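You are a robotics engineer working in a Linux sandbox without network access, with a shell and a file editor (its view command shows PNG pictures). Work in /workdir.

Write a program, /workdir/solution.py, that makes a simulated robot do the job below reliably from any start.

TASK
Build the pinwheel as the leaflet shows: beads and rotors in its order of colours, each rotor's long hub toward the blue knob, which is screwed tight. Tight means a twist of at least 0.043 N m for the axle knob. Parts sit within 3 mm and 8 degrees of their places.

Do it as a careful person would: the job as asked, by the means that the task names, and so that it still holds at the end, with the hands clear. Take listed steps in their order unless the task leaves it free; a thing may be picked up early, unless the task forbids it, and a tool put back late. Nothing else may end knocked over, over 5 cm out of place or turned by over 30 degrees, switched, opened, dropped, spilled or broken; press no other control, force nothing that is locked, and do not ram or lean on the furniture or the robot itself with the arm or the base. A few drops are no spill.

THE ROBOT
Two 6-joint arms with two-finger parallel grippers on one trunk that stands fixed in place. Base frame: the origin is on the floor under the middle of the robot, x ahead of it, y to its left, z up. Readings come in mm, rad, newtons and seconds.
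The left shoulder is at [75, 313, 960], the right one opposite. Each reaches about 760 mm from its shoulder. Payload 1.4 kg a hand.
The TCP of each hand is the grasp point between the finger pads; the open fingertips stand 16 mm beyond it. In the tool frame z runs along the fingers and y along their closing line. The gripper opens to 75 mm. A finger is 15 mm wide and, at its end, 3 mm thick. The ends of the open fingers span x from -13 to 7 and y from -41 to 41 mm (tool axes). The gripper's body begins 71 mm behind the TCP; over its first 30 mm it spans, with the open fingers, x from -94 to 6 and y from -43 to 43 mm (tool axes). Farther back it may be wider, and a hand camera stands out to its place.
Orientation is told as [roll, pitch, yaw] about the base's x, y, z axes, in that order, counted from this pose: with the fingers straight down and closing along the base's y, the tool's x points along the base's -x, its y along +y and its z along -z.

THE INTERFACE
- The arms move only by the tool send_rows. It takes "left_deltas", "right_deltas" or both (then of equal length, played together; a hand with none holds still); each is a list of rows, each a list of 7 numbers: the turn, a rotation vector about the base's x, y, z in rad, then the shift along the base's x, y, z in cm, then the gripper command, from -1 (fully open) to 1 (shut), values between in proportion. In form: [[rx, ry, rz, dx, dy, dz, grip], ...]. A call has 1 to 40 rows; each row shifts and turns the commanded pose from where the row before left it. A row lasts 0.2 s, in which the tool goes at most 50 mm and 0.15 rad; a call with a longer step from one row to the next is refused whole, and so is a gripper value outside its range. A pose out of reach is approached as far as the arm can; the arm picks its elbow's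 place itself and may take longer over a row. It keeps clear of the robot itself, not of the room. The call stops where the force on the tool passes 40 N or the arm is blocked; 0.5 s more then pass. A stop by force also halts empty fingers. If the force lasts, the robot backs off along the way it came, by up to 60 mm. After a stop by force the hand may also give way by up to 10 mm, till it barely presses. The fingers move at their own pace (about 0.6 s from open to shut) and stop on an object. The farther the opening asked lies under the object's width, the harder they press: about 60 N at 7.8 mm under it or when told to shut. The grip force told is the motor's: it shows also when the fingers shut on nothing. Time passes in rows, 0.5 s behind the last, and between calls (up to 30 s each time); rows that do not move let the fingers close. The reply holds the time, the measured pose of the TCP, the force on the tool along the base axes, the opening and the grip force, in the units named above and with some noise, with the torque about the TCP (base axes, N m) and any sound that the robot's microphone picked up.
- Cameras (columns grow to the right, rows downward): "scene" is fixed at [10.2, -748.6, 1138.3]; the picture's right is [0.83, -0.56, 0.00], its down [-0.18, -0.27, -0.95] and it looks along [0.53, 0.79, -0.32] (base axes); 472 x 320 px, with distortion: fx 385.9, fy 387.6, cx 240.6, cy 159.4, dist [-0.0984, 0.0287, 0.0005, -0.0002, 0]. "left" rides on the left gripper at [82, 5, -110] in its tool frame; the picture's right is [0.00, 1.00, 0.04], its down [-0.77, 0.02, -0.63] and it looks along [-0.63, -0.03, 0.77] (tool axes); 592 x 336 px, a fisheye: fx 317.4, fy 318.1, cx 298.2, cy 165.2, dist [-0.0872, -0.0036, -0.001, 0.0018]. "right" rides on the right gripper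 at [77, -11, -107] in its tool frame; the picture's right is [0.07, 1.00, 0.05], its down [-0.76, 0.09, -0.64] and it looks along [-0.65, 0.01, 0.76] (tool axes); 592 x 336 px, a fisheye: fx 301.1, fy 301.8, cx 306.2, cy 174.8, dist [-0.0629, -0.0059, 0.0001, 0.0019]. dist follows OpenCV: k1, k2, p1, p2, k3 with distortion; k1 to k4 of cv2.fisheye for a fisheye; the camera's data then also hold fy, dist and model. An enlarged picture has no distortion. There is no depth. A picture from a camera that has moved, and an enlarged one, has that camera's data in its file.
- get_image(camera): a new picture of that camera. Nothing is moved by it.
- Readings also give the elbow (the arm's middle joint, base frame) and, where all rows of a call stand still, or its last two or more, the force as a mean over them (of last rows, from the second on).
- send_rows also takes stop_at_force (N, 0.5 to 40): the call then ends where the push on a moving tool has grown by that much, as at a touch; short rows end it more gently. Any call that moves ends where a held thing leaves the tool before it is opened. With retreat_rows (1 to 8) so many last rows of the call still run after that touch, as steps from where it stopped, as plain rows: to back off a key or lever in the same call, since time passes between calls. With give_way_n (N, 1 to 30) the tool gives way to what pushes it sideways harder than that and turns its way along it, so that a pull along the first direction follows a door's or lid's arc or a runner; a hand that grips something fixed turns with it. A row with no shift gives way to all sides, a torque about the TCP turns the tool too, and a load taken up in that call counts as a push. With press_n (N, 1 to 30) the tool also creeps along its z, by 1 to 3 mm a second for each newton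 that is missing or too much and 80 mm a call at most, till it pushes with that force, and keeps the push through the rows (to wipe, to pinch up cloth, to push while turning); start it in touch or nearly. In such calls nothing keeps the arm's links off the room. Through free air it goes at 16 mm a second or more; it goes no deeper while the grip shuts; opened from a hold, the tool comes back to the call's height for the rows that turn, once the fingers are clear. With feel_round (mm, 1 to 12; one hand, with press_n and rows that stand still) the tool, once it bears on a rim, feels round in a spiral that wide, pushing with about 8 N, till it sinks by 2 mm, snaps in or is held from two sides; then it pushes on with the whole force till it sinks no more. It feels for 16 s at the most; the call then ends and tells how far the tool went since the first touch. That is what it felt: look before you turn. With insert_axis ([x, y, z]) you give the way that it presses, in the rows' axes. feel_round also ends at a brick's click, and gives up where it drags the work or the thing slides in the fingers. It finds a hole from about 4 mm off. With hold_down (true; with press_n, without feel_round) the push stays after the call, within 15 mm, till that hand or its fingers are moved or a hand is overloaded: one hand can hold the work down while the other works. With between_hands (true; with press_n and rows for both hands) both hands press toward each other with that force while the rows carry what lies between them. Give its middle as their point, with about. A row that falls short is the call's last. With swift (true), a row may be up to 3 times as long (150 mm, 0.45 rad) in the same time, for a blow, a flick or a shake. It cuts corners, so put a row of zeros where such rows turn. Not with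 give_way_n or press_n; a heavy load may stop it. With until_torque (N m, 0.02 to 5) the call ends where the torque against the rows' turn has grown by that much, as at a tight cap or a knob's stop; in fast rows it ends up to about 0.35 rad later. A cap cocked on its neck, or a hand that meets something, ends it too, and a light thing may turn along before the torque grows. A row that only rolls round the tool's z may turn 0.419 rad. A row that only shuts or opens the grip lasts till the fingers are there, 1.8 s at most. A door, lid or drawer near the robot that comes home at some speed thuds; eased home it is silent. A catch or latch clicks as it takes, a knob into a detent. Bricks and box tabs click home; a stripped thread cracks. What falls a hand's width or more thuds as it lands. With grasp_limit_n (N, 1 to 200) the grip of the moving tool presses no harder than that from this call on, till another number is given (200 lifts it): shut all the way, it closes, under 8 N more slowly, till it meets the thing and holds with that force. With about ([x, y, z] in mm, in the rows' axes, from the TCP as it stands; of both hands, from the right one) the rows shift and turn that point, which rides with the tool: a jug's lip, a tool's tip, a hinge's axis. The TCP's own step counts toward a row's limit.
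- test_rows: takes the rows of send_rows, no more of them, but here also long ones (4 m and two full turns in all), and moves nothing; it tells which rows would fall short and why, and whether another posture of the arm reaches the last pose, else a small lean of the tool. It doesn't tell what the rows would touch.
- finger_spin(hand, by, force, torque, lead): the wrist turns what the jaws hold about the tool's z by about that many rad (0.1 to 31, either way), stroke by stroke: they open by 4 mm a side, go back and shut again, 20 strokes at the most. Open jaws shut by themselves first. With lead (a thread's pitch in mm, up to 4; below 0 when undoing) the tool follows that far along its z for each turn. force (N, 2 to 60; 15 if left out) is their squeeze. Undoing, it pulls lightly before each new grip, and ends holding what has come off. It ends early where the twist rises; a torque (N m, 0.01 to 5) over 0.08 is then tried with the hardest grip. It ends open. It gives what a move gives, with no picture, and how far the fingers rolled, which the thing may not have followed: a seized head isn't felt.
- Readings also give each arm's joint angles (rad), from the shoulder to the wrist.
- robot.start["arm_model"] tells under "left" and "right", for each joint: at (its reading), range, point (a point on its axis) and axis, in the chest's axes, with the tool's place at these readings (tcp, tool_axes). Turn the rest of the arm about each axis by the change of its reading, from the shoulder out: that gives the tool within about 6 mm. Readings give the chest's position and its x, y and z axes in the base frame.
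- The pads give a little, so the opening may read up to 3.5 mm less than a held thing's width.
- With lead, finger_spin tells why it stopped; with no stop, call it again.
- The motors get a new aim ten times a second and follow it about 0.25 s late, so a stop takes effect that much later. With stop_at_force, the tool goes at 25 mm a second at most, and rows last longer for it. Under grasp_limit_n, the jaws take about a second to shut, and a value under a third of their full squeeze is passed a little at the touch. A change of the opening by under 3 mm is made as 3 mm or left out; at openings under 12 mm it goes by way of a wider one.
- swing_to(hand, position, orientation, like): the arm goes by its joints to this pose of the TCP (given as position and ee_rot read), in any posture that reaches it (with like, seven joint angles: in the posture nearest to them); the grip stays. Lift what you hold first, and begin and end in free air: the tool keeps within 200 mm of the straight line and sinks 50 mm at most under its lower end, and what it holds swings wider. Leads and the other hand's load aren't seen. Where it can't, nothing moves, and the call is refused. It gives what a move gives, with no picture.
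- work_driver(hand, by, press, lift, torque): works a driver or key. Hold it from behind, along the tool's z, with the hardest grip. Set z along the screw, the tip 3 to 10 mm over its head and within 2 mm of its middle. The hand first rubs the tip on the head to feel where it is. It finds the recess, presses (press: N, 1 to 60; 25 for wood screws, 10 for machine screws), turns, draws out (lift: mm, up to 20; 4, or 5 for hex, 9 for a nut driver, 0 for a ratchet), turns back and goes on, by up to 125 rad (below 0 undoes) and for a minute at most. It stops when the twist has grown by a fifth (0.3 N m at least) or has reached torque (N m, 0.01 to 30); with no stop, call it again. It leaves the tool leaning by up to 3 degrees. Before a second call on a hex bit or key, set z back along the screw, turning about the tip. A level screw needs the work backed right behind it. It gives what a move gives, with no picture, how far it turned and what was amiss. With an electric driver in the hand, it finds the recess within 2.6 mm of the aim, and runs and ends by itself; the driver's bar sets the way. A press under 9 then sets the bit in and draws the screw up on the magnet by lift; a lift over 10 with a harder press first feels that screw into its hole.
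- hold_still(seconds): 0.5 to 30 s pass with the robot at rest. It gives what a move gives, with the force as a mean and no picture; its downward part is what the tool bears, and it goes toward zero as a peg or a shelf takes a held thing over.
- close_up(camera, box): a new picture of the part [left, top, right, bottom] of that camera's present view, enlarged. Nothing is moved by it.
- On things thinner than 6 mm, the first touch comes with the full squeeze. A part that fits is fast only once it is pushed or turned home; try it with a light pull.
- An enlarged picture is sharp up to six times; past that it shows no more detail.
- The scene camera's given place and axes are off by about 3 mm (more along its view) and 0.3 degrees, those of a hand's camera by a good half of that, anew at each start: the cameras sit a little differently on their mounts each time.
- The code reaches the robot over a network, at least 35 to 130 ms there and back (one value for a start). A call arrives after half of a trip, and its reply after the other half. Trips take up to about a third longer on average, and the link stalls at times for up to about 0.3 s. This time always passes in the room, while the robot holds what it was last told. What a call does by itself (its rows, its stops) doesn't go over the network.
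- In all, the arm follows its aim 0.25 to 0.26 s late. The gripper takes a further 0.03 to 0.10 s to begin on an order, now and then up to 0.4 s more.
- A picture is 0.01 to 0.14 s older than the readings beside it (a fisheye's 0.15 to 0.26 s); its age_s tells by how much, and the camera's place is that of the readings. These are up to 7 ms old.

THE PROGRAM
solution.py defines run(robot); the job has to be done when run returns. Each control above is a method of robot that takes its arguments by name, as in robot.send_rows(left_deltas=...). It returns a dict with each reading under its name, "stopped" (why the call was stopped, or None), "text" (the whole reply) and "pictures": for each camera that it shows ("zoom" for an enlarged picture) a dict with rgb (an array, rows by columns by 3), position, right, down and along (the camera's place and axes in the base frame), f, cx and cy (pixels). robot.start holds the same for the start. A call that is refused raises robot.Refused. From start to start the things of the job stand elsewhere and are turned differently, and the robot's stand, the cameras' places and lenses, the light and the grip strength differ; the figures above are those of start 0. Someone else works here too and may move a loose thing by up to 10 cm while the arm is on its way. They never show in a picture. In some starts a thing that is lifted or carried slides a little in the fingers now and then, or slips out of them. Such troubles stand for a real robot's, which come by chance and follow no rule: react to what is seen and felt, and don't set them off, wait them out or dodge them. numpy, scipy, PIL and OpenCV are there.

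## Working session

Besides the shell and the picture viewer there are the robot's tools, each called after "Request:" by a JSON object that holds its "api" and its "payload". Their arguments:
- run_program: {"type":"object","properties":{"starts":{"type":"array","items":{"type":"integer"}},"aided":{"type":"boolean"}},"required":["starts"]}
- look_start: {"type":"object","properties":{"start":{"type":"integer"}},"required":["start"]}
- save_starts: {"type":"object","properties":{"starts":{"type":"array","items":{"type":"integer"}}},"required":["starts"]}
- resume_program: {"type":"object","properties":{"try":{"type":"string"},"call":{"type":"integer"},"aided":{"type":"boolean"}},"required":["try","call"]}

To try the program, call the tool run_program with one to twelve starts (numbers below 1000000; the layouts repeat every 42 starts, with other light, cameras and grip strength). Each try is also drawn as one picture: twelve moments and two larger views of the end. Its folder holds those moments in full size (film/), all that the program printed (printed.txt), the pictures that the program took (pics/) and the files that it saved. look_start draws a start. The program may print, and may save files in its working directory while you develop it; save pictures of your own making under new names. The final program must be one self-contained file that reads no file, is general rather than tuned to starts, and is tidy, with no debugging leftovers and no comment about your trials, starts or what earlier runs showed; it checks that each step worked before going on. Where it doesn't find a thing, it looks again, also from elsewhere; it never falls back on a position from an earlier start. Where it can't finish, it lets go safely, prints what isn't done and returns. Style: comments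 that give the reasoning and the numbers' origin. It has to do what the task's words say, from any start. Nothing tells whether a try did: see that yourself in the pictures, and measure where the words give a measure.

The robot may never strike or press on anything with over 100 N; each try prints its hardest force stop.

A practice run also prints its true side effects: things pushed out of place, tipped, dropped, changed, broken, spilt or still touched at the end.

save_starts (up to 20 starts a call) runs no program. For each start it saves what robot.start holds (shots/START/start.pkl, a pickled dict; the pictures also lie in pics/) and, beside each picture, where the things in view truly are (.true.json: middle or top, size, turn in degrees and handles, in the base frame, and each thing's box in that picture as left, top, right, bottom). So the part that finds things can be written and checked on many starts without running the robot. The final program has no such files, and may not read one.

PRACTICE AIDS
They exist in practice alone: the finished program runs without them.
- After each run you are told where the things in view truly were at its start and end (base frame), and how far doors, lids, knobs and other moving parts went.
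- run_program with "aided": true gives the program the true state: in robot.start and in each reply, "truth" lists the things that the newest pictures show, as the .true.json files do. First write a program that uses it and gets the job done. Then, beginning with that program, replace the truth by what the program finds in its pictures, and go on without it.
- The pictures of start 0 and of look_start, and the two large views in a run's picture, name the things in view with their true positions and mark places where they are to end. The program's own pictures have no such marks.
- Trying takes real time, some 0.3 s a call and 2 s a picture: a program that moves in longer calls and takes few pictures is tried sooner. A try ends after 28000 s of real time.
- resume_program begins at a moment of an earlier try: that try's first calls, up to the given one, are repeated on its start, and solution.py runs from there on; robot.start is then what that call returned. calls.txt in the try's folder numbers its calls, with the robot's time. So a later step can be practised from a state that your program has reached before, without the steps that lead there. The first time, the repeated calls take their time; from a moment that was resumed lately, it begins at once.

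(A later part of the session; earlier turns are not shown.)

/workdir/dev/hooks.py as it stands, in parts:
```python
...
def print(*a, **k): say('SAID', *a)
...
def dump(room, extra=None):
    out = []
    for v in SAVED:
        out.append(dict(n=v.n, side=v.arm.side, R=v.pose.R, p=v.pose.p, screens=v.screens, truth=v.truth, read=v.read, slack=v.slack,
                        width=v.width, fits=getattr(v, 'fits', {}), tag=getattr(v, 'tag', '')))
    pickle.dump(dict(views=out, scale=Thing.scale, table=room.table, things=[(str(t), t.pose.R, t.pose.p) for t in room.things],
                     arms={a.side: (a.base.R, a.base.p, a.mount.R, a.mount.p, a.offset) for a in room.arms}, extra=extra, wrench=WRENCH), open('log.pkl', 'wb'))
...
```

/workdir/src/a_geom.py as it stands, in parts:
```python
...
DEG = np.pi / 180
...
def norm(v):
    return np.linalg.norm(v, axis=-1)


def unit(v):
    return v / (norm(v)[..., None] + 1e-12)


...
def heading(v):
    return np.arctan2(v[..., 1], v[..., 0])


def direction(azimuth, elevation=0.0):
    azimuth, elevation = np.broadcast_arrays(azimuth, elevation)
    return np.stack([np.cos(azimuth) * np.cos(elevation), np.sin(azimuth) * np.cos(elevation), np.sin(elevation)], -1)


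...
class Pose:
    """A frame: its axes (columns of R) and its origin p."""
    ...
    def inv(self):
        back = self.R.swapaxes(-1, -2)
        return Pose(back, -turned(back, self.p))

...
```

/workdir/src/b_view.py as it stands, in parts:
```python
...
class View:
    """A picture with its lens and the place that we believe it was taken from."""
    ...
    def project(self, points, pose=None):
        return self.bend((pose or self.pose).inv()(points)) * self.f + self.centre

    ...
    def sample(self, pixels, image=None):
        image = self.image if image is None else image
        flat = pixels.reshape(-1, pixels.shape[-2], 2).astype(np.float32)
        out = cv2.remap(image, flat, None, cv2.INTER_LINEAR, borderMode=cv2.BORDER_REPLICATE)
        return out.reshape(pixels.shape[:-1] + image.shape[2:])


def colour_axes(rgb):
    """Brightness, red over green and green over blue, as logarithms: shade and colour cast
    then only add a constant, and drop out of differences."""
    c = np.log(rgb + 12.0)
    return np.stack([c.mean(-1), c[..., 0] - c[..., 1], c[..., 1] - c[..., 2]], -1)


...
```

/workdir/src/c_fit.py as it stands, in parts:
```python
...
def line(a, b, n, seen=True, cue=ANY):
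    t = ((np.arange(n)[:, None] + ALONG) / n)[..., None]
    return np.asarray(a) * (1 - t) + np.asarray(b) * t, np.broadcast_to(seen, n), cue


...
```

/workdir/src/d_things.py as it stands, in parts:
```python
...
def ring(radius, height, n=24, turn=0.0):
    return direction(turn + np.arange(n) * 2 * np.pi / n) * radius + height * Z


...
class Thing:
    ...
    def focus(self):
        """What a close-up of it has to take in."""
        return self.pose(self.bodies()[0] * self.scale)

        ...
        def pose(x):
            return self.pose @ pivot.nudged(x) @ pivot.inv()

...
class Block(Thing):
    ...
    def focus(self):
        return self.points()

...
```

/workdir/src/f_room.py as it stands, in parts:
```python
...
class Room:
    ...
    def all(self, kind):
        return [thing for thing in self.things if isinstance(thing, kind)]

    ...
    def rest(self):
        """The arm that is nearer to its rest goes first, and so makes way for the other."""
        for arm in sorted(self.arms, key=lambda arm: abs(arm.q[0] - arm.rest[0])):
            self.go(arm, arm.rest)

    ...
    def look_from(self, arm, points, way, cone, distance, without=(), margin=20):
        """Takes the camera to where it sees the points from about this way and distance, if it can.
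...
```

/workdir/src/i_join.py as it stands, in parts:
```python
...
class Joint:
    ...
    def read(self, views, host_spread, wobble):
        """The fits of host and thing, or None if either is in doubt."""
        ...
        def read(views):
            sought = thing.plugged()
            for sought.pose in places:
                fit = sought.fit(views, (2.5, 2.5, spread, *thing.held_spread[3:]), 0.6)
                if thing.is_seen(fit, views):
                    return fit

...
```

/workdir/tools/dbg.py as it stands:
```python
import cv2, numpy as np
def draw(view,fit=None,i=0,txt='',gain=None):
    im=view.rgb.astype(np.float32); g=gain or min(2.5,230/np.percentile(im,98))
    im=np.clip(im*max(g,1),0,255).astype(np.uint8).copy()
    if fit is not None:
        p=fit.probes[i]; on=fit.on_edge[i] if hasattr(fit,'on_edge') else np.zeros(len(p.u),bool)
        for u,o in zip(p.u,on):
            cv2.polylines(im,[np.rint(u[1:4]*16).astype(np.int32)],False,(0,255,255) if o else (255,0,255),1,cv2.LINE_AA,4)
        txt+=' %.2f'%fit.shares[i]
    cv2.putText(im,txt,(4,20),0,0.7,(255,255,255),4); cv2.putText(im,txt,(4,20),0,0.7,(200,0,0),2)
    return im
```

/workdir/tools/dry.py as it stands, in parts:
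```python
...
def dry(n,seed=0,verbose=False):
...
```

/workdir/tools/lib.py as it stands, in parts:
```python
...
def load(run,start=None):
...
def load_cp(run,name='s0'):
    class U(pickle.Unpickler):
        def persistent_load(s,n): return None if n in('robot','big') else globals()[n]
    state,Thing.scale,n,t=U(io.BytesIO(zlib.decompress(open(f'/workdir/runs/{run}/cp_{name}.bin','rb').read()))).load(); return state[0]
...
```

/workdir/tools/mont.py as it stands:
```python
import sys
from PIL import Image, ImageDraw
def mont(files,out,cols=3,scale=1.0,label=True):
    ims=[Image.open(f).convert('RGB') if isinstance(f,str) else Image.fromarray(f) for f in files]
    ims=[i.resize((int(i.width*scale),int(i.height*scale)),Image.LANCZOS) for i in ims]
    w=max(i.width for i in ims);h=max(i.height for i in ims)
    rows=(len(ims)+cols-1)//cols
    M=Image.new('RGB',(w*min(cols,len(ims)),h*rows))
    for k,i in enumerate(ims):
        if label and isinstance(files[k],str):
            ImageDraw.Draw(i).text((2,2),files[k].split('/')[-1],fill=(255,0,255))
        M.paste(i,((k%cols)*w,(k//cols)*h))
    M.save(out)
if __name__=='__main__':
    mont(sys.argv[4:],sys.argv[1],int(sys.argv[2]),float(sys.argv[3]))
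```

```bash
cd /workdir; cat src/b_view.py | sed -n 1,114p; cat src/j_survey.py; cat tools/lib.py; cat dev/full.py dev/hooks.py; ls runs/051_start58 | head -50
```

```text
# ---------------------------------------------------------------- pictures

class View:
    """A picture with its lens and the place that we believe it was taken from."""

    def __init__(self, picture):
        self.rgb = picture["rgb"]
        self.image = self.rgb.astype(np.float32)
        self.size = np.array(self.rgb.shape[1::-1])
        self.f = np.array([picture["f"], picture.get("fy", picture["f"])])
        self.centre = np.array([picture["cx"], picture["cy"]])
        self.lens, self.dist = picture.get("model"), picture.get("dist")
        axes = np.array([picture["right"], picture["down"], picture["along"]]).T
        self.told = Pose(Rotation.from_matrix(axes).as_matrix(), picture["position"])
        self.pose = self.told
        self.screens = []   # solids that are known to stand in the way

    def bend(self, c):
        """Points in the camera's axes to distorted, normalised picture coordinates."""
        k = self.dist
        if self.lens == "fisheye":
            r = np.hypot(c[..., 0], c[..., 1]) + 1e-9
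            t = np.arctan2(r, c[..., 2])
            s = np.minimum(t, 1.4) ** 2     # the polynomial means nothing beyond the lens's rim
            return c[..., :2] * (t * (1 + s * (k[0] + s * (k[1] + s * (k[2] + s * k[3])))) / r)[..., None]
        u = c[..., :2] / np.maximum(c[..., 2:], 1e-3)
        if self.lens == "radial":           # the tangential terms stay under 0.3 px
            s = np.minimum((u ** 2).sum(-1, keepdims=True), 1.0)
            u = u * (1 + s * (k[0] + s * (k[1] + s * k[4])))
        return u

    def project(self, points, pose=None):
        return self.bend((pose or self.pose).inv()(points)) * self.f + self.centre

    def rays(self, pixels):
        want = (np.asarray(pixels, float) - self.centre) / self.f
        r = np.linalg.norm(want, axis=-1, keepdims=True) + 1e-9
        t = np.linspace(0, 1.4, 400)
        t = np.interp(r, self.bend(np.c_[np.sin(t), 0 * t, np.cos(t)])[:, 0], t)
        return np.concatenate([want / r * np.sin(t), np.cos(t)], -1) @ self.pose.R.T

    def on_plane(self, pixels, point, normal=Z):
        d = self.rays(pixels)
        return self.pose.p + d * ((point - self.pose.p) @ normal / (d @ normal))[..., None]

    def amended(self, screen, shift=0.0):
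        """A copy with one more thing in the way, and its place corrected."""
        view = copy.copy(self)
        view.pose, view.screens = self.pose.shifted(shift), self.screens + (screen.solids() if screen else [])
        return view

    def hidden(self, points):
        return Solids(self.screens).hide(self.pose.p, points) if self.screens else np.zeros(points.shape[:-1], bool)

    def inside(self, pixels, margin=0):
        return ((pixels >= margin) & (pixels <= self.size - 1 - margin)).all(-1)

    def sample(self, pixels, image=None):
        image = self.image if image is None else image
        flat = pixels.reshape(-1, pixels.shape[-2], 2).astype(np.float32)
        out = cv2.remap(image, flat, None, cv2.INTER_LINEAR, borderMode=cv2.BORDER_REPLICATE)
        return out.reshape(pixels.shape[:-1] + image.shape[2:])


def colour_axes(rgb):
    """Brightness, red over green and green over blue, as logarithms: shade and colour cast
    then only add a constant, and drop out of differences."""
    c = np.log(rgb + 12.0)
    return np.stack([c.mean(-1), c[..., 0] - c[..., 1], c[..., 1] - c[..., 2]], -1)


class Map:
    """A part of the table, as some views show it."""

    def __init__(self, views, low, high, step):
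        x, y = np.meshgrid(np.arange(low[0], high[0], step), np.arange(low[1], high[1], step), indexing="ij")
        self.views, self.grid, self.step, self.levels = views, np.stack([x, y, 0 * x], -1), step, {}

    def level(self, height):
        """The views laid flat onto that level and blended, the steepest counting most; NaN where none shows it."""
        if height not in self.levels:
            points = self.grid + height * Z
            colour, total = np.zeros(points.shape), np.zeros(points.shape[:2])
            for view in self.views:
                pixels, sight = view.project(points), unit(points - view.pose.p)
                known = view.inside(pixels, 2) & (sight @ view.pose.z > 0.55) & (sight[..., 2] < -0.4)
                known[known] = ~view.hidden(points[known])
                change = colour_axes(view.sample(pixels)) - colour
                if (known & (total > 0)).any():     # each picture has its own exposure and colour cast
                    change -= np.median(change[known & (total > 0)], 0)
                weight = np.minimum(ndimage.distance_transform_edt(known) * self.step / 30, 1) ** 2 * sight[..., 2] ** 10
                total += weight
                colour += change * (weight / (total + 1e-12))[..., None]
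            self.levels[height] = np.where(total[..., None] > 0, colour, np.nan)
        return self.levels[height]

    def matches(self, marks, turns, floor):
        """Scores (1 at most) and poses on the floor at which the marks are seen, best first. A mark
        is (inner, outer, cue): pairs of points on one level whose colours differ as the cue says."""
        scores = np.zeros((len(turns), *self.grid.shape[:2]), np.float32)
        for inner, outer, cue in marks:
            pad = int(norm(np.vstack([inner, outer])).max() / self.step) + 1
            value = np.float32(self.level(3 * round((floor + inner[0, 2]) / 3)) @ unit(np.array(cue, float)))
            shifted = np.lib.stride_tricks.sliding_window_view(np.pad(value, pad, constant_values=np.nan), value.shape)
            for score, turn in zip(scores, turns):
                i, o = (np.rint(turned(rot(Z, turn), p) / self.step).astype(int).T + pad for p in (inner, outer))
                change = np.nan_to_num(shifted[i[0], i[1]] - shifted[o[0], o[1]])
                score += (change / (np.abs(change) + 0.12)).sum(0) / sum(len(mark[0]) for mark in marks)
        best = scores.max(0)
        top = best == ndimage.maximum_filter(best, int(22 / self.step) | 1)
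        found = zip(best[top], np.asarray(turns)[scores.argmax(0)[top]], self.grid[top] + floor * Z)
        return [(score, Pose(rot(Z, turn), place)) for score, turn, place in sorted(found, key=lambda f: -f[0])[:8]]


# ---------------------------------------------------------------- finding things

def overview(room, arm, low, high):
    """Pictures that between them show that part of the table, from near and from above where the arm can."""
    points = RANDOM.uniform([*low, room.table + 10], [*high, room.table + 10], (250, 3))
    q = RANDOM.uniform([-1.3, -0.4, 0.9, 0.7, -0.6, -1.9], [1.3, 1.0, 2.0, 1.45, 0.6, 1.9], (2500, 6))
    q = q[np.abs((arm.tool(q) @ arm.mount).p[:, 2] - room.table - 340) < 70]
    q = q[room.gauge(arm)(q) > 35]
    camera = arm.tool(q) @ arm.mount
    seen = camera.inv()(points)
    shown = arm.sees(seen, 20) & (unit(seen)[..., 2] > 0.65)
    # A spot is shown the better the more pixels it gets; 1 is straight down from 400 mm.
    quality = shown * np.minimum(400 ** 2 * (camera.p[:, 2:] - room.table) / norm(seen) ** 3, 1)
    need, stops, views = np.ones(len(points)), [], []
    while len(stops) < 7 and (need ** 2).mean() > 0.015:
        best = (quality @ need ** 2).argmax()
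        need *= 1 - 0.75 * quality[best]
        stops.append(q[best])
        quality[best] = 0
    while stops:
        if room.go_to_first(arm, [stops.pop(int(norm(stops - arm.q).argmin()))]) is not None:
            views.append(room.picture(arm, without=room.things))
    return views


def side_of(room, arm):
    """Two corners of the arm's side of the table, from the foot to the end of its reach."""
    x, y, _ = room.all(Foot)[0].pose.p
    out = y + arm.outward * 620
    return np.array([(170, min(y, out)), (x + 310, max(y, out))])


def try_places(room, thing, flat, count):
    """The free places at which the map shows the thing best; it is given the size seen there."""
    found = []
    for span in thing.spans:
        thing.span = span
        found += [(score, span, pose) for score, pose in flat.matches(thing.marks(), thing.turns, room.table + thing.raised)]
    others = Solids([s for t in room.things if t is not thing and not isinstance(t, Tray) for s in t.solids()])
    found = [f for f in sorted(found, key=lambda f: -f[0]) if f[0] > 0.3 and others.distance(f[2].p + 10 * Z) > 0
             and (thing.raised or room.floor(f[2].p) == room.table)]
    for _, thing.span, pose in found[:count]:
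        yield Pose(pose.R, [*pose.p[:2], room.floor(pose.p) if thing.raised else room.table])


def find_large(room, thing, flat):
    """For things that the overview shows well enough."""
    for thing.pose in try_places(room, thing, flat, 4):
        fit = thing.fit(flat.views[-7:], thing.lying_spread, 1.0)
        if fit.share > 0.6:
            thing.pose, thing.span = fit.pose, thing.span and thing.span * (1 + fit.x[6])
            return True
    return False


def fit_lying(thing, place, views):
    """The best fit among the ways that it may lie in at this place, and the place that this implies."""
    fits = []
    for lie in thing.lies():
        thing.pose = place @ lie
        fits.append((thing.fit(views, np.multiply(thing.lying_spread, 2), 0.7), lie))
    fit, lie = max(fits, key=lambda pair: pair[0].score)
    found = fit.pose @ lie.inv()
    return fit, Pose(rot(Z, heading(found.x)), [*found.p[:2], place.p[2]])


def find_part(room, arm, thing, flat):
    """A place counts if the part's outline fits close-ups from two sides."""
    for place in try_places(room, thing, flat, 4):
        thing.pose = place @ thing.lies()[0]
        views, back, focus = [], heading(arm.stand.p - place.p), thing.focus()
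        for side in (-1, 1):
            if not room.look_from(arm, focus, direction(back + side, 62 * DEG), 0.25, 190, room.all(Tray) + [thing]):
                break
            views.append(room.picture(arm, focus, [thing], 25))
            fit, place = fit_lying(thing, place, views)
            if not thing.is_seen(fit, views):
                break
        else:
            thing.pose, thing.spans = fit.pose, [thing.span]
            return True
    return False


def survey(room):
    """Each arm looks over its own side, first for what belongs there, and then for whatever is
    still missing. Large things come first, since bits of them may look like the small ones."""
    colours = "green", "white", "orange"
    left = [Leaflet(Pose()), StickTray(Pose()), Stick(Pose()), *(Bead(Pose(), c) for c in colours), Block(Pose()),
            Spacer(Pose()), Spacer(Pose())]
    right = [left[0], Tray(Pose()), *(Rotor(Pose(), c) for c in colours), Knob(Pose())]
    views = []
    for arm, wanted in zip(room.arms * 3, [left, right] + [left + right[2:], right + left[2:]] * 2):
        wanted = [thing for thing in wanted if thing not in room.things]
        if not wanted:
            continue
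        room.make_way(arm)
        low, high = side_of(room, arm)
        fine = Map(overview(room, arm, low, high), low, high, 2)
        views += fine.views
        coarse = Map(views, low - (0, 250), high + (0, 250), 4)
        for thing in wanted:
            if find_part(room, arm, thing, fine) if thing.raised else find_large(room, thing, coarse):
                room.things.append(thing)
            if room.all(Leaflet):
                room.unknown = [room.layer(35)]
    missing = [str(thing) for thing in left + right[1:] if thing not in room.things]
    if missing:
        raise Trouble("not found: " + ", ".join(missing))


def find_again(room, thing):
    """Looks round the place where it was, and then over the whole table."""
    near = min(room.arms, key=lambda arm: norm(arm.stand.p - thing.pose.p))
    was, middle = thing.pose, thing.points().mean(0)[:2]
    for arm, bounds in [(near, (middle - 190, middle + 190))] + [(arm, side_of(room, arm)) for arm in (near, room.other(near))]:
        room.make_way(arm)
        if find_part(room, arm, thing, Map(overview(room, arm, *bounds), *bounds, 2)):
            return
    thing.pose = was
    raise Trouble(f"the {thing} is nowhere to be seen")


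def read_leaflet(room):
    """The colours of the beads from the bottom up, and of the rotors from the block outward."""
    leaflet = room.all(Leaflet)[0]
    spots = leaflet.on_sheet(Leaflet.beads + Leaflet.rotors, leaflet.pose)
    for arm in room.arms * 2:
        room.make_way(arm)
        if not room.look_from(arm, spots, (leaflet.pose @ leaflet.sheet).z, 0.25, 350, [leaflet], 30):
            continue
        pose = leaflet.fit([room.picture(arm, without=[leaflet])], leaflet.lying_spread).pose
        view, orders = room.picture(arm, spots, margin=25), []
        for places, radius in ((Leaflet.beads, 2.5), (Leaflet.rotors, 4)):
            patches = [leaflet.on_sheet(place + ring(radius, 0)[:, :2], pose) for place in places]
            # Of the three colours, green is the least red and orange the most, by over 0.25 each.
            red = colour_axes(view.sample(view.project(patches)))[..., 1].mean(1)
            if np.diff(np.sort(red)).min() > 0.12:
                orders.append([("green", "white", "orange")[rank] for rank in red.argsort().argsort()])
        if len(orders) == 2:
            return orders
    raise Trouble("the leaflet can't be read")
import sys,glob,pickle,time,os,json
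sys.path.insert(0,'/workdir/tools')
for _f in sorted(glob.glob('/workdir/src/*.py')): exec(compile(open(_f).read(),_f,'exec'))
from mont import mont
from dbg import draw
np.set_printoptions(precision=2,suppress=True,linewidth=200)
class Fake:
    def __init__(s,n): s.start=pickle.load(open(f'/workdir/shots/{n}/start.pkl','rb'))
from PIL import Image
def load(run,start=None):
    d=f'/workdir/runs/{run}'; L=pickle.load(open(d+'/log.pkl','rb')); V=[]
    R=Fake(0); R.start=L['start'] if 'start' in L else Fake(int(run.split('start')[1])).start
    room=Room(R); Thing.scale=L['scale']; room.table=L['table']
    for a in room.arms:
        x=L['arms'][a.side]; a.base=Pose(*x[:2]); a.mount=Pose(*x[2:4]); a.offset=x[4]
    F=sorted([f for f in glob.glob(d+'/pics/*.png') if '/000_' not in f],key=lambda f:int(os.path.basename(f).split('_')[0]))
    if len(F)!=len(L['views']): print('pictures',len(F),'views',len(L['views']))
    for e,f in zip(L['views'],F[-len(L['views']):]):
        f=[f]
        j=json.load(open(f[0][:-3]+'json')); j['rgb']=np.array(Image.open(f[0]).convert('RGB')); v=View(j)
        v.__dict__.update(e); v.pose=Pose(e['R'],e['p']); v.arm=getattr(room,e['side']); V.append(v)
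    return room,V,L
TRUTH={}
exec(open('/workdir/dev/aid.py').read().split('def gather')[0])
def scene(run):
    """room (foot only), views, true things"""
    room,V,L=load(run); foot=Foot(Pose(*L['things'][0][1:])); room.things=[foot]
    seen={}
    for v in V:
        for t in v.truth or []: seen[(t['name'],tuple(np.round(np.array(t['centre'])/10)))]=t
    T=[]
    for t in seen.values():
        if not any(t['name']==o['name'] and norm(np.subtract(t['centre'],o['centre']))<8 for o in T): T.append(t)
    return room,V,truth_things(room,foot,T)
RUNS=['039_start0', '039_start2', '039_start7', '040_start3', '040_start6', '040_start9', '040_start10', '040_start16', '040_start17', '040_start19']
def rgb_of(c):
    g=c[...,0]-(c[...,1]-c[...,2])/3; im=np.exp(np.stack([g+c[...,1],g,g-c[...,2]],-1))-12
    return np.ascontiguousarray(np.clip(im,0,255).astype(np.uint8)[::-1,::-1])
import io,zlib
def load_cp(run,name='s0'):
    class U(pickle.Unpickler):
        def persistent_load(s,n): return None if n in('robot','big') else globals()[n]
    state,Thing.scale,n,t=U(io.BytesIO(zlib.decompress(open(f'/workdir/runs/{run}/cp_{name}.bin','rb').read()))).load(); return state[0]
def view_of(run,room,call,side):
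    """the picture taken by that call (play unknown)"""
    d=f'/workdir/runs/{run}'; calls=[l for l in open(d+'/calls.txt') if l.split()[0].rstrip(':').isdigit()]
    pics=[int(l.split()[0].rstrip(':')) for l in calls if 'close_up' in l or 'get_image' in l]
    F=sorted([f for f in glob.glob(d+'/pics/*.png') if '/000_' not in f],key=lambda f:int(os.path.basename(f).split('_')[0]))
    f=F[pics.index(call)]; j=json.load(open(f[:-3]+'json')); j['rgb']=np.array(Image.open(f).convert('RGB')); v=View(j)
    a=getattr(room,side)
    v.arm,v.slack,v.n=a,np.zeros(6),call; v.read=joints_for(a.stand.inv()@v.told@a.told_mount.inv()); a.place(v); return v
exec('def overlay'+open('/workdir/dev/hooks.py').read().split('def overlay')[1].split('def show')[0])
def tr(*names): return [(t['name'][-5:], t['centre'], t['yaw'], t['tilt']) for t in TRUTH.get('now', []) if any(n in t['name'] for n in names) and t['centre'][2] > 0]
_pick = pick
def pick(*a):
    r = _pick(*a); arm = r[0]; g = arm.grasp.inv(); say('picked', arm.held, arm.side, g.p, g.z, 'w', arm.width, round(arm.held.width, 1), 'cost %.1f' % a[2].to(a[3])); return r
_gl = Joint.glance
def gl(s): r = _gl(s); say('  glance', r, 'believed', s.goal.inv()(s.thing.pose.p)); return r
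Joint.glance = gl
_mn = Joint.mouth_now
def mn(s): r = _mn(s); say('  deep', (r @ s.spin).inv()(s.thing.pose.p), 'believed', s.goal.inv()(s.thing.pose.p)); return r
Joint.mouth_now = mn
_da = Screwing.drawn_along
def da(s, b): r = _da(s, b); say('  drawn', r); return r
Screwing.drawn_along = da
_me = Joint.measure
def me(s):
    h, g = s.host.mouth(), s.arm.grasp; _me(s); say('  measured host', dd(h, s.host.mouth()), 'grasp', dd(g, s.arm.grasp))
Joint.measure = me
_in = Joint.inspect
def ins(s, depth, within): r = _in(s, depth, within); say('  inspected', s.thing, r, s.goal.inv()(s.thing.pose.p), 'want %.1f' % depth); return r
Joint.inspect = ins
_cr = Arm.creep
def cr(s, *a):
    if len(a[1]) > 30: say('     stir')
    return _cr(s, *a)
Arm.creep = cr
_le = Arm.lean; PUSH = []
def le(s, tool, point, force):
    r = _le(s, tool, point, force); PUSH.append('%d:%.1f' % (round(norm(force)), s.pose(point)[2] % 100))
    if not norm(force): say('  push', ' '.join(PUSH)); PUSH.clear()
    return r
Arm.lean = le
_ro = Threading.rock
def ro(s): say('     rock'); _ro(s)
Threading.rock = ro
_re = Screwing.resistance
def re_(s, a, d): r = _re(s, a, d); say('  resistance %d at %d d %.1f' % (1000 * r, a / DEG, d)); return r
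Screwing.resistance = re_
_tu = Screwing.turn
def tu(s, a, b, d, *k, **o):
    r = _tu(s, a, b, d, *k, **o)
    if o and (r or s.twist > 0.05) or k[0] == 0.3: say('  stroke %d %d d %.1f M %d w %.1f' % (a / DEG, s.angle / DEG, d, 1000 * s.arm.moment @ s.goal.z, s.arm.width))
    return r
Screwing.turn = tu
_fp = find_part
def find_part(room, arm, thing, flat):
    n = COUNT[0]; r = _fp(room, arm, thing, flat)
    if not r or COUNT[0] - n > 5: say('find', thing, r, COUNT[0] - n, thing.pose.p)
    return r
FIRST, LAST = 0, 11
_survey, _mount, _steps, _run, _build = survey, mount, steps, run, build; ST = []
def survey(room): DRAW[0] = True; say('calibrated %.4f' % Thing.scale); _survey(room)
def steps(room):
    ST[:] = _steps(room); say([s[0].colour for s in ST]); return ST[:LAST]
def mount(room, *a): checkpoint('s%d' % (len(room.built) - 1), (room, list(ST))); _mount(room, *a)
_fa = find_again
def find_again(room, thing): was = thing.pose; _fa(room, thing); say('found again', thing, pp(thing.pose), 'was', pp(was))
def build(room):
    ROOM.append(room)
    try:
        if not BLOB: return _build(room)
        old, ST[:] = restore(room.left.robot, BLOB); room.__dict__.update(old.__dict__); DRAW[0] = True
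        for thing, host, depth in ST[len(room.built) - 1:LAST]: mount(room, thing, host, depth); room.built.append(thing)
    except Exception: say(traceback.format_exc()); raise
ROOM = []
def run(robot):
    robot = Spy(robot); DRAW[0] = False
    if BLOB: Room.__init__ = lambda s, r: setattr(s, 'left', type('A', (), dict(robot=r)))
    try: _run(robot)
    except Exception: print_exc()
    say('real %d s, cpu %d s' % (time.time() - T0, time.process_time())); dump(ROOM[0])
# ================= dev hooks (not in the final program)
import pickle, time, traceback
np.set_printoptions(precision=1, suppress=True, linewidth=220)
T0 = time.time(); COUNT = [0]; NOW = [0.0]; VERB = [False]; SAVED = []; TRUTH = {}; DRAW = [True]
def say(*a):
    s = ' '.join(['[%3d %4.0f]' % (COUNT[0], NOW[0])] + [str(x) for x in a]); open('log.txt', 'a').write(s + '\n')
    if a[0] in ('DONE', 'SAID'): _print(s, flush=True)
_print = print
def print(*a, **k): say('SAID', *a)
def print_exc():
    t = traceback.format_exc(); say(t); say('SAID', t.strip().split('\n')[-1])
class Spy:
    def __init__(s, r): s.r = r; s.start = r.start; s.Refused = r.Refused; s.note(r.start)
    def note(s, r):
        NOW[0] = r.get('time_s', NOW[0]); s.last = r
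        if 'truth' in r: TRUTH['now'] = r['truth']; TRUTH.setdefault('start', r['truth'])
    def __getattr__(s, n):
        def f(**k):
            r = getattr(s.r, n)(**k); COUNT[0] += 1; s.note(r)
            if r.get('stopped'): say('STOPPED', r['stopped'][:75])
            for l in r['text'].split('\n'):
                if l and n == 'send_rows' and not l.startswith(('time_s', 'left_', 'right_', 'chest', 'left joints', 'right joints', 'stopped in', 'stops so far')): say('TEXT', l[:150])
            return r
        return f
def overlay(view, fit=None, i=0, txt=''):
    im = view.rgb.astype(np.float32); im = np.clip(im * np.clip(230 / np.percentile(im, 98), 1, 2.5), 0, 255).astype(np.uint8).copy()
    for fit in (fit if isinstance(fit, list) else [fit] if fit else []):
        p = fit.probes[i]; on = fit.on_edge[i] if hasattr(fit, 'on_edge') else np.zeros(len(p.u), bool)
        for u, o in zip(p.u, on):
            cv2.polylines(im, [np.rint(u[1:4] * 16).astype(np.int32)], False, (0, 255, 255) if o else (255, 0, 255), 1, cv2.LINE_AA, 4)
        txt += ' %.2f' % fit.shares[i]
    cv2.putText(im, txt, (4, 22), 0, 0.75, (255, 255, 255), 5); cv2.putText(im, txt, (4, 22), 0, 0.75, (200, 0, 0), 2)
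    return im
def show(name, im): cv2.imwrite(name + '.jpg', im[..., ::-1], [cv2.IMWRITE_JPEG_QUALITY, 90])
_picture = Arm.picture
def picture(self, *a, **k):
    v = _picture(self, *a, **k); v.n = COUNT[0]; v.truth = TRUTH.get('now'); v.width = self.width; v.fits = {}; w = copy.copy(v); w.rgb = w.image = None; SAVED.append(w); return v
Arm.picture = picture
_fit = Thing.fit
def fit_(self, views, *a, **k):
    f = _fit(self, views, *a, **k)
    if VERB[0]: say('    fit', self, [v.n for v in views], f.x[:3], f.x[3:6] / DEG, (np.array(f.shares) * 100).round().astype(int))
    if DRAW[0]:
        for i, v in enumerate(views):
            show('f%04d_%s' % (v.n, type(self).__name__), overlay(v, f, i, '%d %s' % (v.n, self)))
            v.__dict__.setdefault('fits', {})[str(self)] = (f.pose.R, f.pose.p, f.share)
    return f
Thing.fit = fit_
def dump(room, extra=None):
    out = []
    for v in SAVED:
        out.append(dict(n=v.n, side=v.arm.side, R=v.pose.R, p=v.pose.p, screens=v.screens, truth=v.truth, read=v.read, slack=v.slack,
                        width=v.width, fits=getattr(v, 'fits', {}), tag=getattr(v, 'tag', '')))
    pickle.dump(dict(views=out, scale=Thing.scale, table=room.table, things=[(str(t), t.pose.R, t.pose.p) for t in room.things],
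                     arms={a.side: (a.base.R, a.base.p, a.mount.R, a.mount.p, a.offset) for a in room.arms}, extra=extra, wrench=WRENCH), open('log.pkl', 'wb'))
def pp(pose): return '%s z%s' % (pose.p, (pose.z * 100).round())
def dd(a, b): d = a.step_to(b); return '%s %s' % (d[:3], d[3:] / DEG)

import io, base64, zlib
class _P(pickle.Pickler):
    def persistent_id(s, o):
        if isinstance(o, type) and globals().get(o.__name__) is o and o.__module__ == Pose.__module__: return o.__name__
        if isinstance(o, Spy): return 'robot'
        if isinstance(o, np.ndarray) and o.size > 100000: return 'big'
def checkpoint(name, state):
    b = io.BytesIO(); _P(b).dump((state, Thing.scale, COUNT[0], TRUTH)); open('cp_%s.bin' % name, 'wb').write(zlib.compress(b.getvalue())); say('CHECKPOINT', name)
def restore(robot, blob):
    class U(pickle.Unpickler):
        def persistent_load(s, n): return robot if n == 'robot' else None if n == 'big' else globals()[n]
    state, Thing.scale, COUNT[0], t = U(io.BytesIO(zlib.decompress(blob))).load(); TRUTH.update(t); return state
BLOB = None
WRENCH = []
_send = Arm.send
def send(self, aims, **o):
    r = _send(self, aims, **o); l = self.robot.last
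    WRENCH.append((COUNT[0], self.side, bool(r), self.aim.copy(), self.read.copy(), np.r_[l[self.side + '_wrist_force'], l[self.side + '_moment']])); return r
Arm.send = send
def torques(read, w):
    P = links(read + 1e-4 * np.eye(7, 6, -1))[3]; J = P[0].step_to(P[1:]) / 1e-4 * [1e-3, 1e-3, 1e-3, 1, 1, 1]; return J @ w
calls.txt
cp_s0.bin
cp_s1.bin
cp_s10.bin
cp_s2.bin
cp_s3.bin
cp_s4.bin
cp_s5.bin
cp_s6.bin
cp_s7.bin
cp_s8.bin
cp_s9.bin
f0065_Leaflet.jpg
f0065_StickTray.jpg
f0067_Leaflet.jpg
f0067_StickTray.jpg
f0069_Leaflet.jpg
f0069_StickTray.jpg
f0071_Leaflet.jpg
f0071_StickTray.jpg
f0073_Leaflet.jpg
f0073_StickTray.jpg
f0076_Leaflet.jpg
f0076_StickTray.jpg
f0078_Leaflet.jpg
f0078_StickTray.jpg
f0080_Stick.jpg
f0082_Stick.jpg
f0084_Bead.jpg
f0086_Bead.jpg
f0088_Bead.jpg
f0090_Bead.jpg
f0092_Bead.jpg
f0094_Block.jpg
f0096_Block.jpg
f0098_Spacer.jpg
f0100_Spacer.jpg
f0102_Spacer.jpg
f0104_Spacer.jpg
f0107_Tray.jpg
f0109_Tray.jpg
f0111_Tray.jpg
f0113_Tray.jpg
f0115_Tray.jpg
f0117_Tray.jpg
f0119_Tray.jpg
f0121_Rotor.jpg
f0123_Rotor.jpg
f0125_Rotor.jpg
f0127_Rotor.jpg
```

```bash
cd /workdir; cat > /tmp/t1.py <<'E'
exec(open('/workdir/tools/lib.py').read())
out=[]
for d in sorted(glob.glob('/workdir/runs/05[135]_start*')):
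    run=os.path.basename(d)
    try:
        L=pickle.load(open(d+'/log.pkl','rb')); room=load_cp(run,'s0')
    except Exception as e: print(run,e); continue
    F=sorted([f for f in glob.glob(d+'/pics/*.png') if '/000_' not in f],key=lambda f:int(os.path.basename(f).split('_')[0]))
    if len(F)!=len(L['views']): print(run,len(F),len(L['views'])); continue
    for e,f in zip(L['views'],F):
        for name,(R,p,share) in e['fits'].items():
            col,kind=name.split()
            if kind not in('bead','rotor','spacer','knob') or share<0.7: continue
            K={'bead':Bead,'rotor':Rotor,'spacer':Spacer,'knob':Knob}[kind]
            j=json.load(open(f[:-3]+'json')); j['rgb']=np.array(Image.open(f).convert('RGB')); v=View(j); v.pose=Pose(e['R'],e['p']); pose=Pose(R,p)
            facing = heading(pose.inv()(v.pose.p)) + np.linspace(-0.9, 0.9, 24); T=[]
            for spots in ring(0.75 * K.radius, K.height), 0.85 * K.radius * direction(facing) + 0.7 * K.height * Z:
                T.append(np.median(colour_axes(v.sample(v.project(pose(spots * Thing.scale)))), 0))
            near=[t for t in room.things if isinstance(t,K) and norm(t.pose.p-p)<8]
            out.append((run,e['n'],kind,col,near[0].colour if near else None,p[2]-room.table,*np.ravel(T)))
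pickle.dump(out,open('/tmp/tints.pkl','wb')); print(len(out))
E
python /tmp/t1.py; cat > /tmp/t2.py <<'E'
import pickle,numpy as np,cv2
o=pickle.load(open('/tmp/tints.pkl','rb'))
im=np.full((800,1400,3),255,np.uint8)
C={'green':(0,160,0),'orange':(0,120,255),'white':(90,90,90),'yellow':(0,210,210),'blue':(255,0,0)}
for k,lying in enumerate((1,0)):
  P=lambda t:(int(350+k*700+t[0]*300),int(520-t[1]*300))
  cv2.line(im,P((-1,0)),P((1,0)),(0,0,0)); cv2.line(im,P((0,-1)),P((0,1.6)),(0,0,0))
  for r in o:
    if (r[5]<20)!=lying: continue
    if lying and not r[4]: continue
    t=max([np.array(r[7:9]),np.array(r[10:12])],key=np.linalg.norm)
    cv2.circle(im,P(t),2,C[r[4] if lying else r[3]],-1)
  for t in ((-0.35, 0.4),(0.2, 0.5),(0, 0.08),(0, -0.4)): cv2.drawMarker(im,P(t),(255,0,255),0,14,2)
cv2.imwrite('/tmp/m.jpg',im)
for r in o:
    t=max([np.array(r[7:9]),np.array(r[10:12])],key=np.linalg.norm)
    if r[4]=='white' and np.linalg.norm(t-(0,0.08))>0.2 or r[4] in('orange','yellow','green','blue') and np.linalg.norm(t)<0.5: print(r[:5],np.round(r[6:],2))
E
python /tmp/t2.py
```

```text
2989
('051_start102', 132, 'knob', 'blue', 'blue') [ 4.24 -0.03 -0.43  4.18 -0.07 -0.47]
('051_start56', 540, 'knob', 'blue', 'blue') [ 4.72 -0.02 -0.27  4.71 -0.02 -0.27]
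('051_start56', 542, 'knob', 'blue', 'blue') [ 4.7  -0.02 -0.3   4.72 -0.02 -0.27]
('051_start58', 125, 'rotor', 'white', 'white') [5.35 0.09 0.14 4.84 0.16 0.23]
('051_start58', 651, 'knob', 'blue', 'blue') [ 4.74  0.09 -0.19  4.75  0.08 -0.18]
('051_start58', 653, 'knob', 'blue', 'blue') [ 4.82  0.08 -0.21  4.78  0.08 -0.2 ]
('051_start58', 669, 'knob', 'blue', 'blue') [ 4.7   0.08 -0.2   4.73  0.09 -0.18]
('051_start58', 671, 'knob', 'blue', 'blue') [ 4.79  0.08 -0.18  4.74  0.08 -0.21]
('051_start58', 687, 'knob', 'blue', 'blue') [ 4.74  0.08 -0.18  4.73  0.08 -0.18]
('051_start58', 689, 'knob', 'blue', 'blue') [ 4.88  0.08 -0.18  4.81  0.08 -0.19]
('051_start58', 707, 'knob', 'blue', 'blue') [ 4.67  0.08 -0.2   4.72  0.08 -0.17]
('051_start58', 709, 'knob', 'blue', 'blue') [ 4.76  0.08 -0.19  4.79  0.08 -0.17]
('051_start58', 727, 'knob', 'blue', 'blue') [ 4.72  0.08 -0.2   4.77  0.08 -0.18]
('051_start58', 729, 'knob', 'blue', 'blue') [ 4.76  0.08 -0.19  4.76  0.08 -0.18]
('051_start58', 745, 'knob', 'blue', 'blue') [ 4.71  0.08 -0.19  4.7   0.09 -0.18]
('051_start58', 747, 'knob', 'blue', 'blue') [ 4.76  0.08 -0.2   4.8   0.09 -0.18]
('051_start58', 763, 'knob', 'blue', 'blue') [ 4.69  0.08 -0.19  4.69  0.08 -0.18]
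('051_start58', 765, 'knob', 'blue', 'blue') [ 4.78  0.08 -0.19  4.75  0.08 -0.18]
('051_start58', 781, 'knob', 'blue', 'blue') [ 4.71  0.08 -0.19  4.71  0.08 -0.18]
('051_start58', 783, 'knob', 'blue', 'blue') [ 4.7   0.08 -0.2   4.71  0.08 -0.18]
('051_start84', 689, 'knob', 'blue', 'blue') [ 4.79  0.03 -0.35  4.81  0.03 -0.35]
('053_start102', 173, 'knob', 'blue', 'blue') [ 4.34 -0.05 -0.47  4.06 -0.05 -0.47]
('053_start102', 639, 'knob', 'blue', 'blue') [ 4.1  -0.08 -0.48  3.51  0.04 -0.38]
('053_start58', 126, 'rotor', 'white', 'white') [5.34 0.1  0.15 4.79 0.16 0.22]
('053_start58', 640, 'knob', 'blue', 'blue') [ 4.72  0.08 -0.21  4.78  0.09 -0.17]
('053_start61', 133, 'knob', 'blue', 'blue') [ 4.71 -0.01 -0.43  4.07 -0.06 -0.46]
('053_start86', 133, 'knob', 'blue', 'blue') [ 4.26 -0.17 -0.42  3.73 -0.09 -0.21]
('053_start87', 165, 'knob', 'blue', 'blue') [ 4.41 -0.07 -0.41  3.92  0.12 -0.19]
('053_start87', 586, 'knob', 'blue', 'blue') [ 4.59 -0.07 -0.32  4.63 -0.07 -0.3 ]
('053_start89', 137, 'knob', 'blue', 'blue') [ 4.2  -0.09 -0.48  3.49 -0.06 -0.47]
('053_start95', 628, 'knob', 'blue', 'blue') [ 4.7  -0.09 -0.45  4.76 -0.08 -0.4 ]
('055_start130', 133, 'knob', 'blue', 'blue') [ 4.46 -0.13 -0.42  3.85 -0.09 -0.35]
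('055_start130', 557, 'knob', 'blue', 'blue') [ 4.58 -0.13 -0.39  4.61 -0.13 -0.37]
('055_start132', 752, 'knob', 'blue', 'blue') [ 4.62 -0.11 -0.4   4.64 -0.11 -0.36]
('055_start133', 130, 'knob', 'blue', 'blue') [ 4.47 -0.08 -0.47  3.98  0.09 -0.31]
('055_start138', 141, 'knob', 'blue', 'blue') [ 4.36 -0.08 -0.49  4.02 -0.08 -0.47]
('055_start139', 658, 'knob', 'blue', 'blue') [ 4.78 -0.21 -0.45  4.11 -0.21 -0.42]
('055_start140', 132, 'knob', 'blue', 'blue') [ 4.88 -0.16 -0.47  4.17 -0.13 -0.45]
('055_start140', 598, 'knob', 'blue', 'blue') [ 4.7  -0.15 -0.46  4.65 -0.14 -0.42]
('055_start141', 130, 'knob', 'blue', 'blue') [ 4.61 -0.12 -0.45  4.02 -0.03 -0.41]
```

View /tmp/m.jpg

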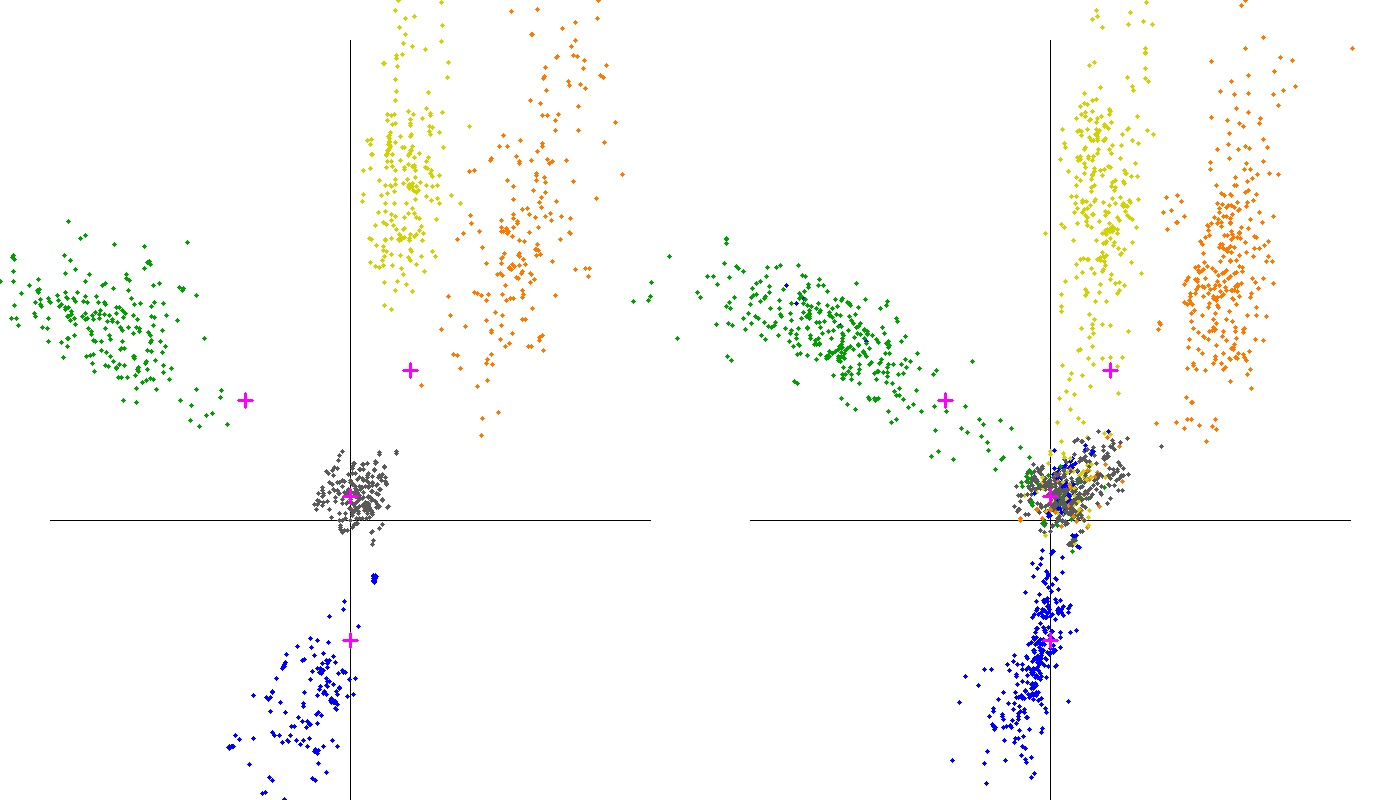

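```bash
cd /workdir; cat > /tmp/t3.py <<'E'
import pickle,numpy as np
o=pickle.load(open('/tmp/tints.pkl','rb'))
for r in o:
    t=max([np.array(r[7:9]),np.array(r[10:12])],key=np.linalg.norm)
    if '58' in r[0] and r[3]=='white' : print(r[:5],round(r[5]),np.round(r[6:],2))
    elif r[3]=='white' and np.linalg.norm(t-(0,0.08))>0.24: print('  ',r[:5],round(r[5]),np.round(r[6:],2))
E
python /tmp/t3.py; sed -n 1,12p runs/051_start58/log.txt | cut -c1-160
```

```text
   ('051_start102', 465, 'rotor', 'white', None) 183 [4.83 0.23 0.26 4.84 0.26 0.27]
   ('051_start102', 477, 'rotor', 'white', None) 179 [4.88 0.2  0.24 4.88 0.2  0.25]
   ('051_start46', 454, 'rotor', 'white', None) 185 [4.8  0.14 0.12 4.82 0.24 0.18]
   ('051_start50', 479, 'rotor', 'white', None) 193 [4.79 0.13 0.11 4.76 0.23 0.19]
   ('051_start57', 467, 'rotor', 'white', None) 189 [4.54 0.2  0.24 4.6  0.21 0.26]
('051_start58', 88, 'bead', 'white', 'white') 6 [5.44 0.08 0.16 5.08 0.09 0.19]
('051_start58', 125, 'rotor', 'white', 'white') 6 [5.35 0.09 0.14 4.84 0.16 0.23]
('051_start58', 127, 'rotor', 'white', 'white') 6 [5.09 0.1  0.15 4.79 0.12 0.18]
('051_start58', 153, 'bead', 'white', 'white') 5 [5.41 0.08 0.16 5.04 0.09 0.2 ]
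('051_start58', 195, 'bead', 'white', 'white') 5 [4.76 0.06 0.18 4.79 0.06 0.19]
('051_start58', 197, 'bead', 'white', 'white') 5 [5.22 0.08 0.16 5.2  0.09 0.16]
('051_start58', 281, 'bead', 'white', 'white') 6 [5.2  0.09 0.16 4.66 0.1  0.23]
('051_start58', 290, 'bead', 'white', None) 193 [3.69 0.11 0.12 3.74 0.11 0.12]
('051_start58', 293, 'bead', 'white', None) 193 [3.97 0.12 0.15 4.71 0.12 0.2 ]
('051_start58', 301, 'bead', 'white', None) 183 [3.98 0.13 0.16 4.83 0.12 0.21]
('051_start58', 311, 'bead', 'white', None) 59 [5.13 0.09 0.17 4.98 0.1  0.19]
('051_start58', 313, 'bead', 'white', None) 59 [5.17 0.15 0.24 4.79 0.12 0.23]
('051_start58', 504, 'rotor', 'white', 'white') 6 [5.4  0.1  0.14 5.35 0.1  0.14]
('051_start58', 515, 'rotor', 'white', None) 182 [4.75 0.16 0.2  4.75 0.19 0.21]
('051_start58', 518, 'rotor', 'white', None) 182 [4.6  0.17 0.21 4.62 0.18 0.21]
('051_start58', 527, 'rotor', 'white', None) 184 [4.71 0.17 0.2  4.7  0.2  0.21]
('051_start58', 537, 'rotor', 'white', None) 185 [4.78 0.13 0.2  5.07 0.13 0.17]
('051_start58', 539, 'rotor', 'white', None) 185 [4.78 0.13 0.2  5.24 0.12 0.16]
   ('053_start102', 511, 'rotor', 'white', None) 178 [4.94 0.18 0.25 5.   0.18 0.24]
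   ('053_start51', 528, 'rotor', 'white', None) 192 [4.43 0.22 0.09 4.37 0.24 0.1 ]
   ('053_start57', 490, 'rotor', 'white', None) 189 [4.74 0.19 0.23 4.71 0.21 0.24]
   ('053_start57', 493, 'rotor', 'white', None) 189 [4.53 0.21 0.24 4.52 0.21 0.25]
   ('053_start57', 501, 'rotor', 'white', None) 189 [4.55 0.24 0.26 4.58 0.22 0.26]
('053_start58', 87, 'bead', 'white', 'white') 6 [5.42 0.09 0.16 5.13 0.09 0.19]
('053_start58', 89, 'bead', 'white', 'white') 6 [5.09 0.08 0.17 5.28 0.09 0.16]
('053_start58', 126, 'rotor', 'white', 'white') 5 [5.34 0.1  0.15 4.79 0.16 0.22]
('053_start58', 128, 'rotor', 'white', 'white') 5 [4.9  0.09 0.15 4.8  0.12 0.17]
('053_start58', 236, 'bead', 'white', 'white') 6 [5.27 0.08 0.16 4.74 0.1  0.22]
('053_start58', 247, 'bead', 'white', None) 196 [4.09 0.11 0.2  4.61 0.12 0.21]
('053_start58', 250, 'bead', 'white', None) 196 [3.89 0.11 0.14 4.33 0.12 0.16]
('053_start58', 258, 'bead', 'white', None) 182 [4.09 0.1  0.14 4.5  0.11 0.16]
('053_start58', 268, 'bead', 'white', None) 58 [5.21 0.09 0.16 4.85 0.1  0.2 ]
('053_start58', 270, 'bead', 'white', None) 58 [5.3  0.09 0.17 4.82 0.12 0.23]
('053_start58', 462, 'rotor', 'white', 'white') 5 [5.39 0.1  0.14 5.18 0.11 0.15]
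('053_start58', 472, 'rotor', 'white', None) 184 [4.75 0.19 0.22 4.73 0.19 0.22]
('053_start58', 475, 'rotor', 'white', None) 184 [4.87 0.13 0.18 4.84 0.13 0.18]
('053_start58', 492, 'rotor', 'white', None) 183 [4.71 0.21 0.22 4.73 0.22 0.23]
('053_start58', 512, 'rotor', 'white', None) 184 [4.91 0.11 0.16 5.03 0.12 0.16]
('053_start58', 514, 'rotor', 'white', None) 184 [4.95 0.11 0.16 5.14 0.13 0.16]
   ('053_start86', 454, 'rotor', 'white', None) 186 [4.87 0.15 0.29 4.92 0.16 0.29]
   ('053_start87', 481, 'rotor', 'white', None) 180 [4.68 0.22 0.17 4.69 0.22 0.17]
   ('053_start87', 489, 'rotor', 'white', None) 182 [4.66 0.21 0.16 4.65 0.23 0.16]
   ('053_start91', 526, 'rotor', 'white', None) 179 [4.44 0.19 0.14 4.44 0.24 0.15]
   ('053_start91', 534, 'rotor', 'white', None) 184 [4.49 0.2  0.14 4.49 0.25 0.15]
   ('055_start126', 501, 'rotor', 'white', None) 187 [4.79 0.26 0.15 4.79 0.26 0.14]
   ('055_start126', 530, 'rotor', 'white', None) 187 [4.73 0.09 0.07 4.76 0.24 0.14]
   ('055_start143', 435, 'rotor', 'white', None) 182 [4.74 0.32 0.23 4.75 0.37 0.24]
   ('055_start143', 438, 'rotor', 'white', None) 182 [4.65 0.2  0.15 4.67 0.24 0.17]
[ 63  170] calibrated 0.9848
[ 88  226] find white bead False 2 [634.  173.5 738.6]
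[155  380] find white bead False 4 [460.  217.5 743.6]
[178  426] find white bead False 8 [ 712.  -540.5  738.6]
[200  476] [None, 'green', 'white', 'orange', 'brown', 'yellow', 'orange', 'white', 'green', 'yellow', 'blue']
[200  476] CHECKPOINT s0
[207  489] picked wooden stick left [11.2  0.  93.6] [-0.8 -0.  -0.6] w 10.2 11.3 cost 1.5
[215  505]   measured host [ 0.1 -0.1 -0.1] [-0.   0.1 -0. ] grasp [-0.8  0.2  0.1] [-0.  -1.6 -0. ]
[224  515]   glance [ 0.6 -1.3 -2. ] believed [-0.  -0.9 -2.6]
[238  534]   push 2:63.1 2:61.3 2:59.4 2:57.3 2:55.2 2:52.8 2:50.7 2:48.0 2:46.4 2:45.6 3:45.6 4:45.4 0:45.5
[244  544]   inspected wooden stick 23.28273260544654 [ -0.7   0.1 -23.3] want 23.3
[244  544] CHECKPOINT s1
```

```bash
cd /workdir; cat > /tmp/t4.py <<'E'
import sys; sys.argv=['x']
exec(open('/workdir/tools/dry.py').read())
room=load_cp('051_start58','s0'); b=[t for t in room.all(Bead) if t.colour=='white'][0]; arm=room.left
room.right.read=room.right.aim=room.right.rest.copy()
back=heading(arm.stand.p-b.pose.p); print(b.pose.p)
for side in (-1,1,0,-1,1,0,-1,1,0):
    r=room.look_from(arm,b.focus(),direction(back+side,62*DEG),0.25,190,room.all(Tray)+[b]); w=(arm.pose@arm.mount).p-b.pose.p
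    print(side,r,norm(w).round(),((heading(w)-back+np.pi)%(2*np.pi)-np.pi).round(2),(np.arcsin(unit(w)[2])/DEG).round())
E
python /tmp/t4.py; ls /tmp/drydone; grep -h "FAIL\|AGAIN" /tmp/dry4.txt /tmp/dry5.txt | cut -c1-260
```

```text
[437.6  325.38 743.64]
-1 True 203.0 -1.0 65.0
1 True 203.0 0.85 67.0
0 True 204.0 -0.09 67.0
-1 True 206.0 -1.02 64.0
1 True 203.0 1.01 64.0
0 True 204.0 0.07 64.0
-1 True 203.0 -0.98 64.0
1 True 212.0 1.0 63.0
0 True 205.0 0.01 67.0
5 4 [539. -33.] FAIL the blue knob couldn't be fitted 28s |sti r3.0 x x x |bea l2.6 |bea l2.7 |bea l3.0 |blo l1.2 r2.9 |spa r5.0 |rot r3.8 |rot r2.3 |rot r2.4 |spa r5.5 |kno AGAIN AGAIN AGAIN AGAIN AGAIN AGAIN AGAIN AGAIN
17 4 [555.  -5.] ok 47s |sti l1.2 l2.5 |bea l2.8 |bea l2.9 |bea l2.8 |blo AGAIN l5.2 r3.7 |spa l1.1 r3.0 |rot r3.9 |rot r2.4 |rot r2.5 |spa l1.3 r4.2 |kno r7.6 r2.8 arc -55 75ls: cannot access '/tmp/drydone': No such file or directory
grep: /tmp/dry5.txt: No such file or directory
```

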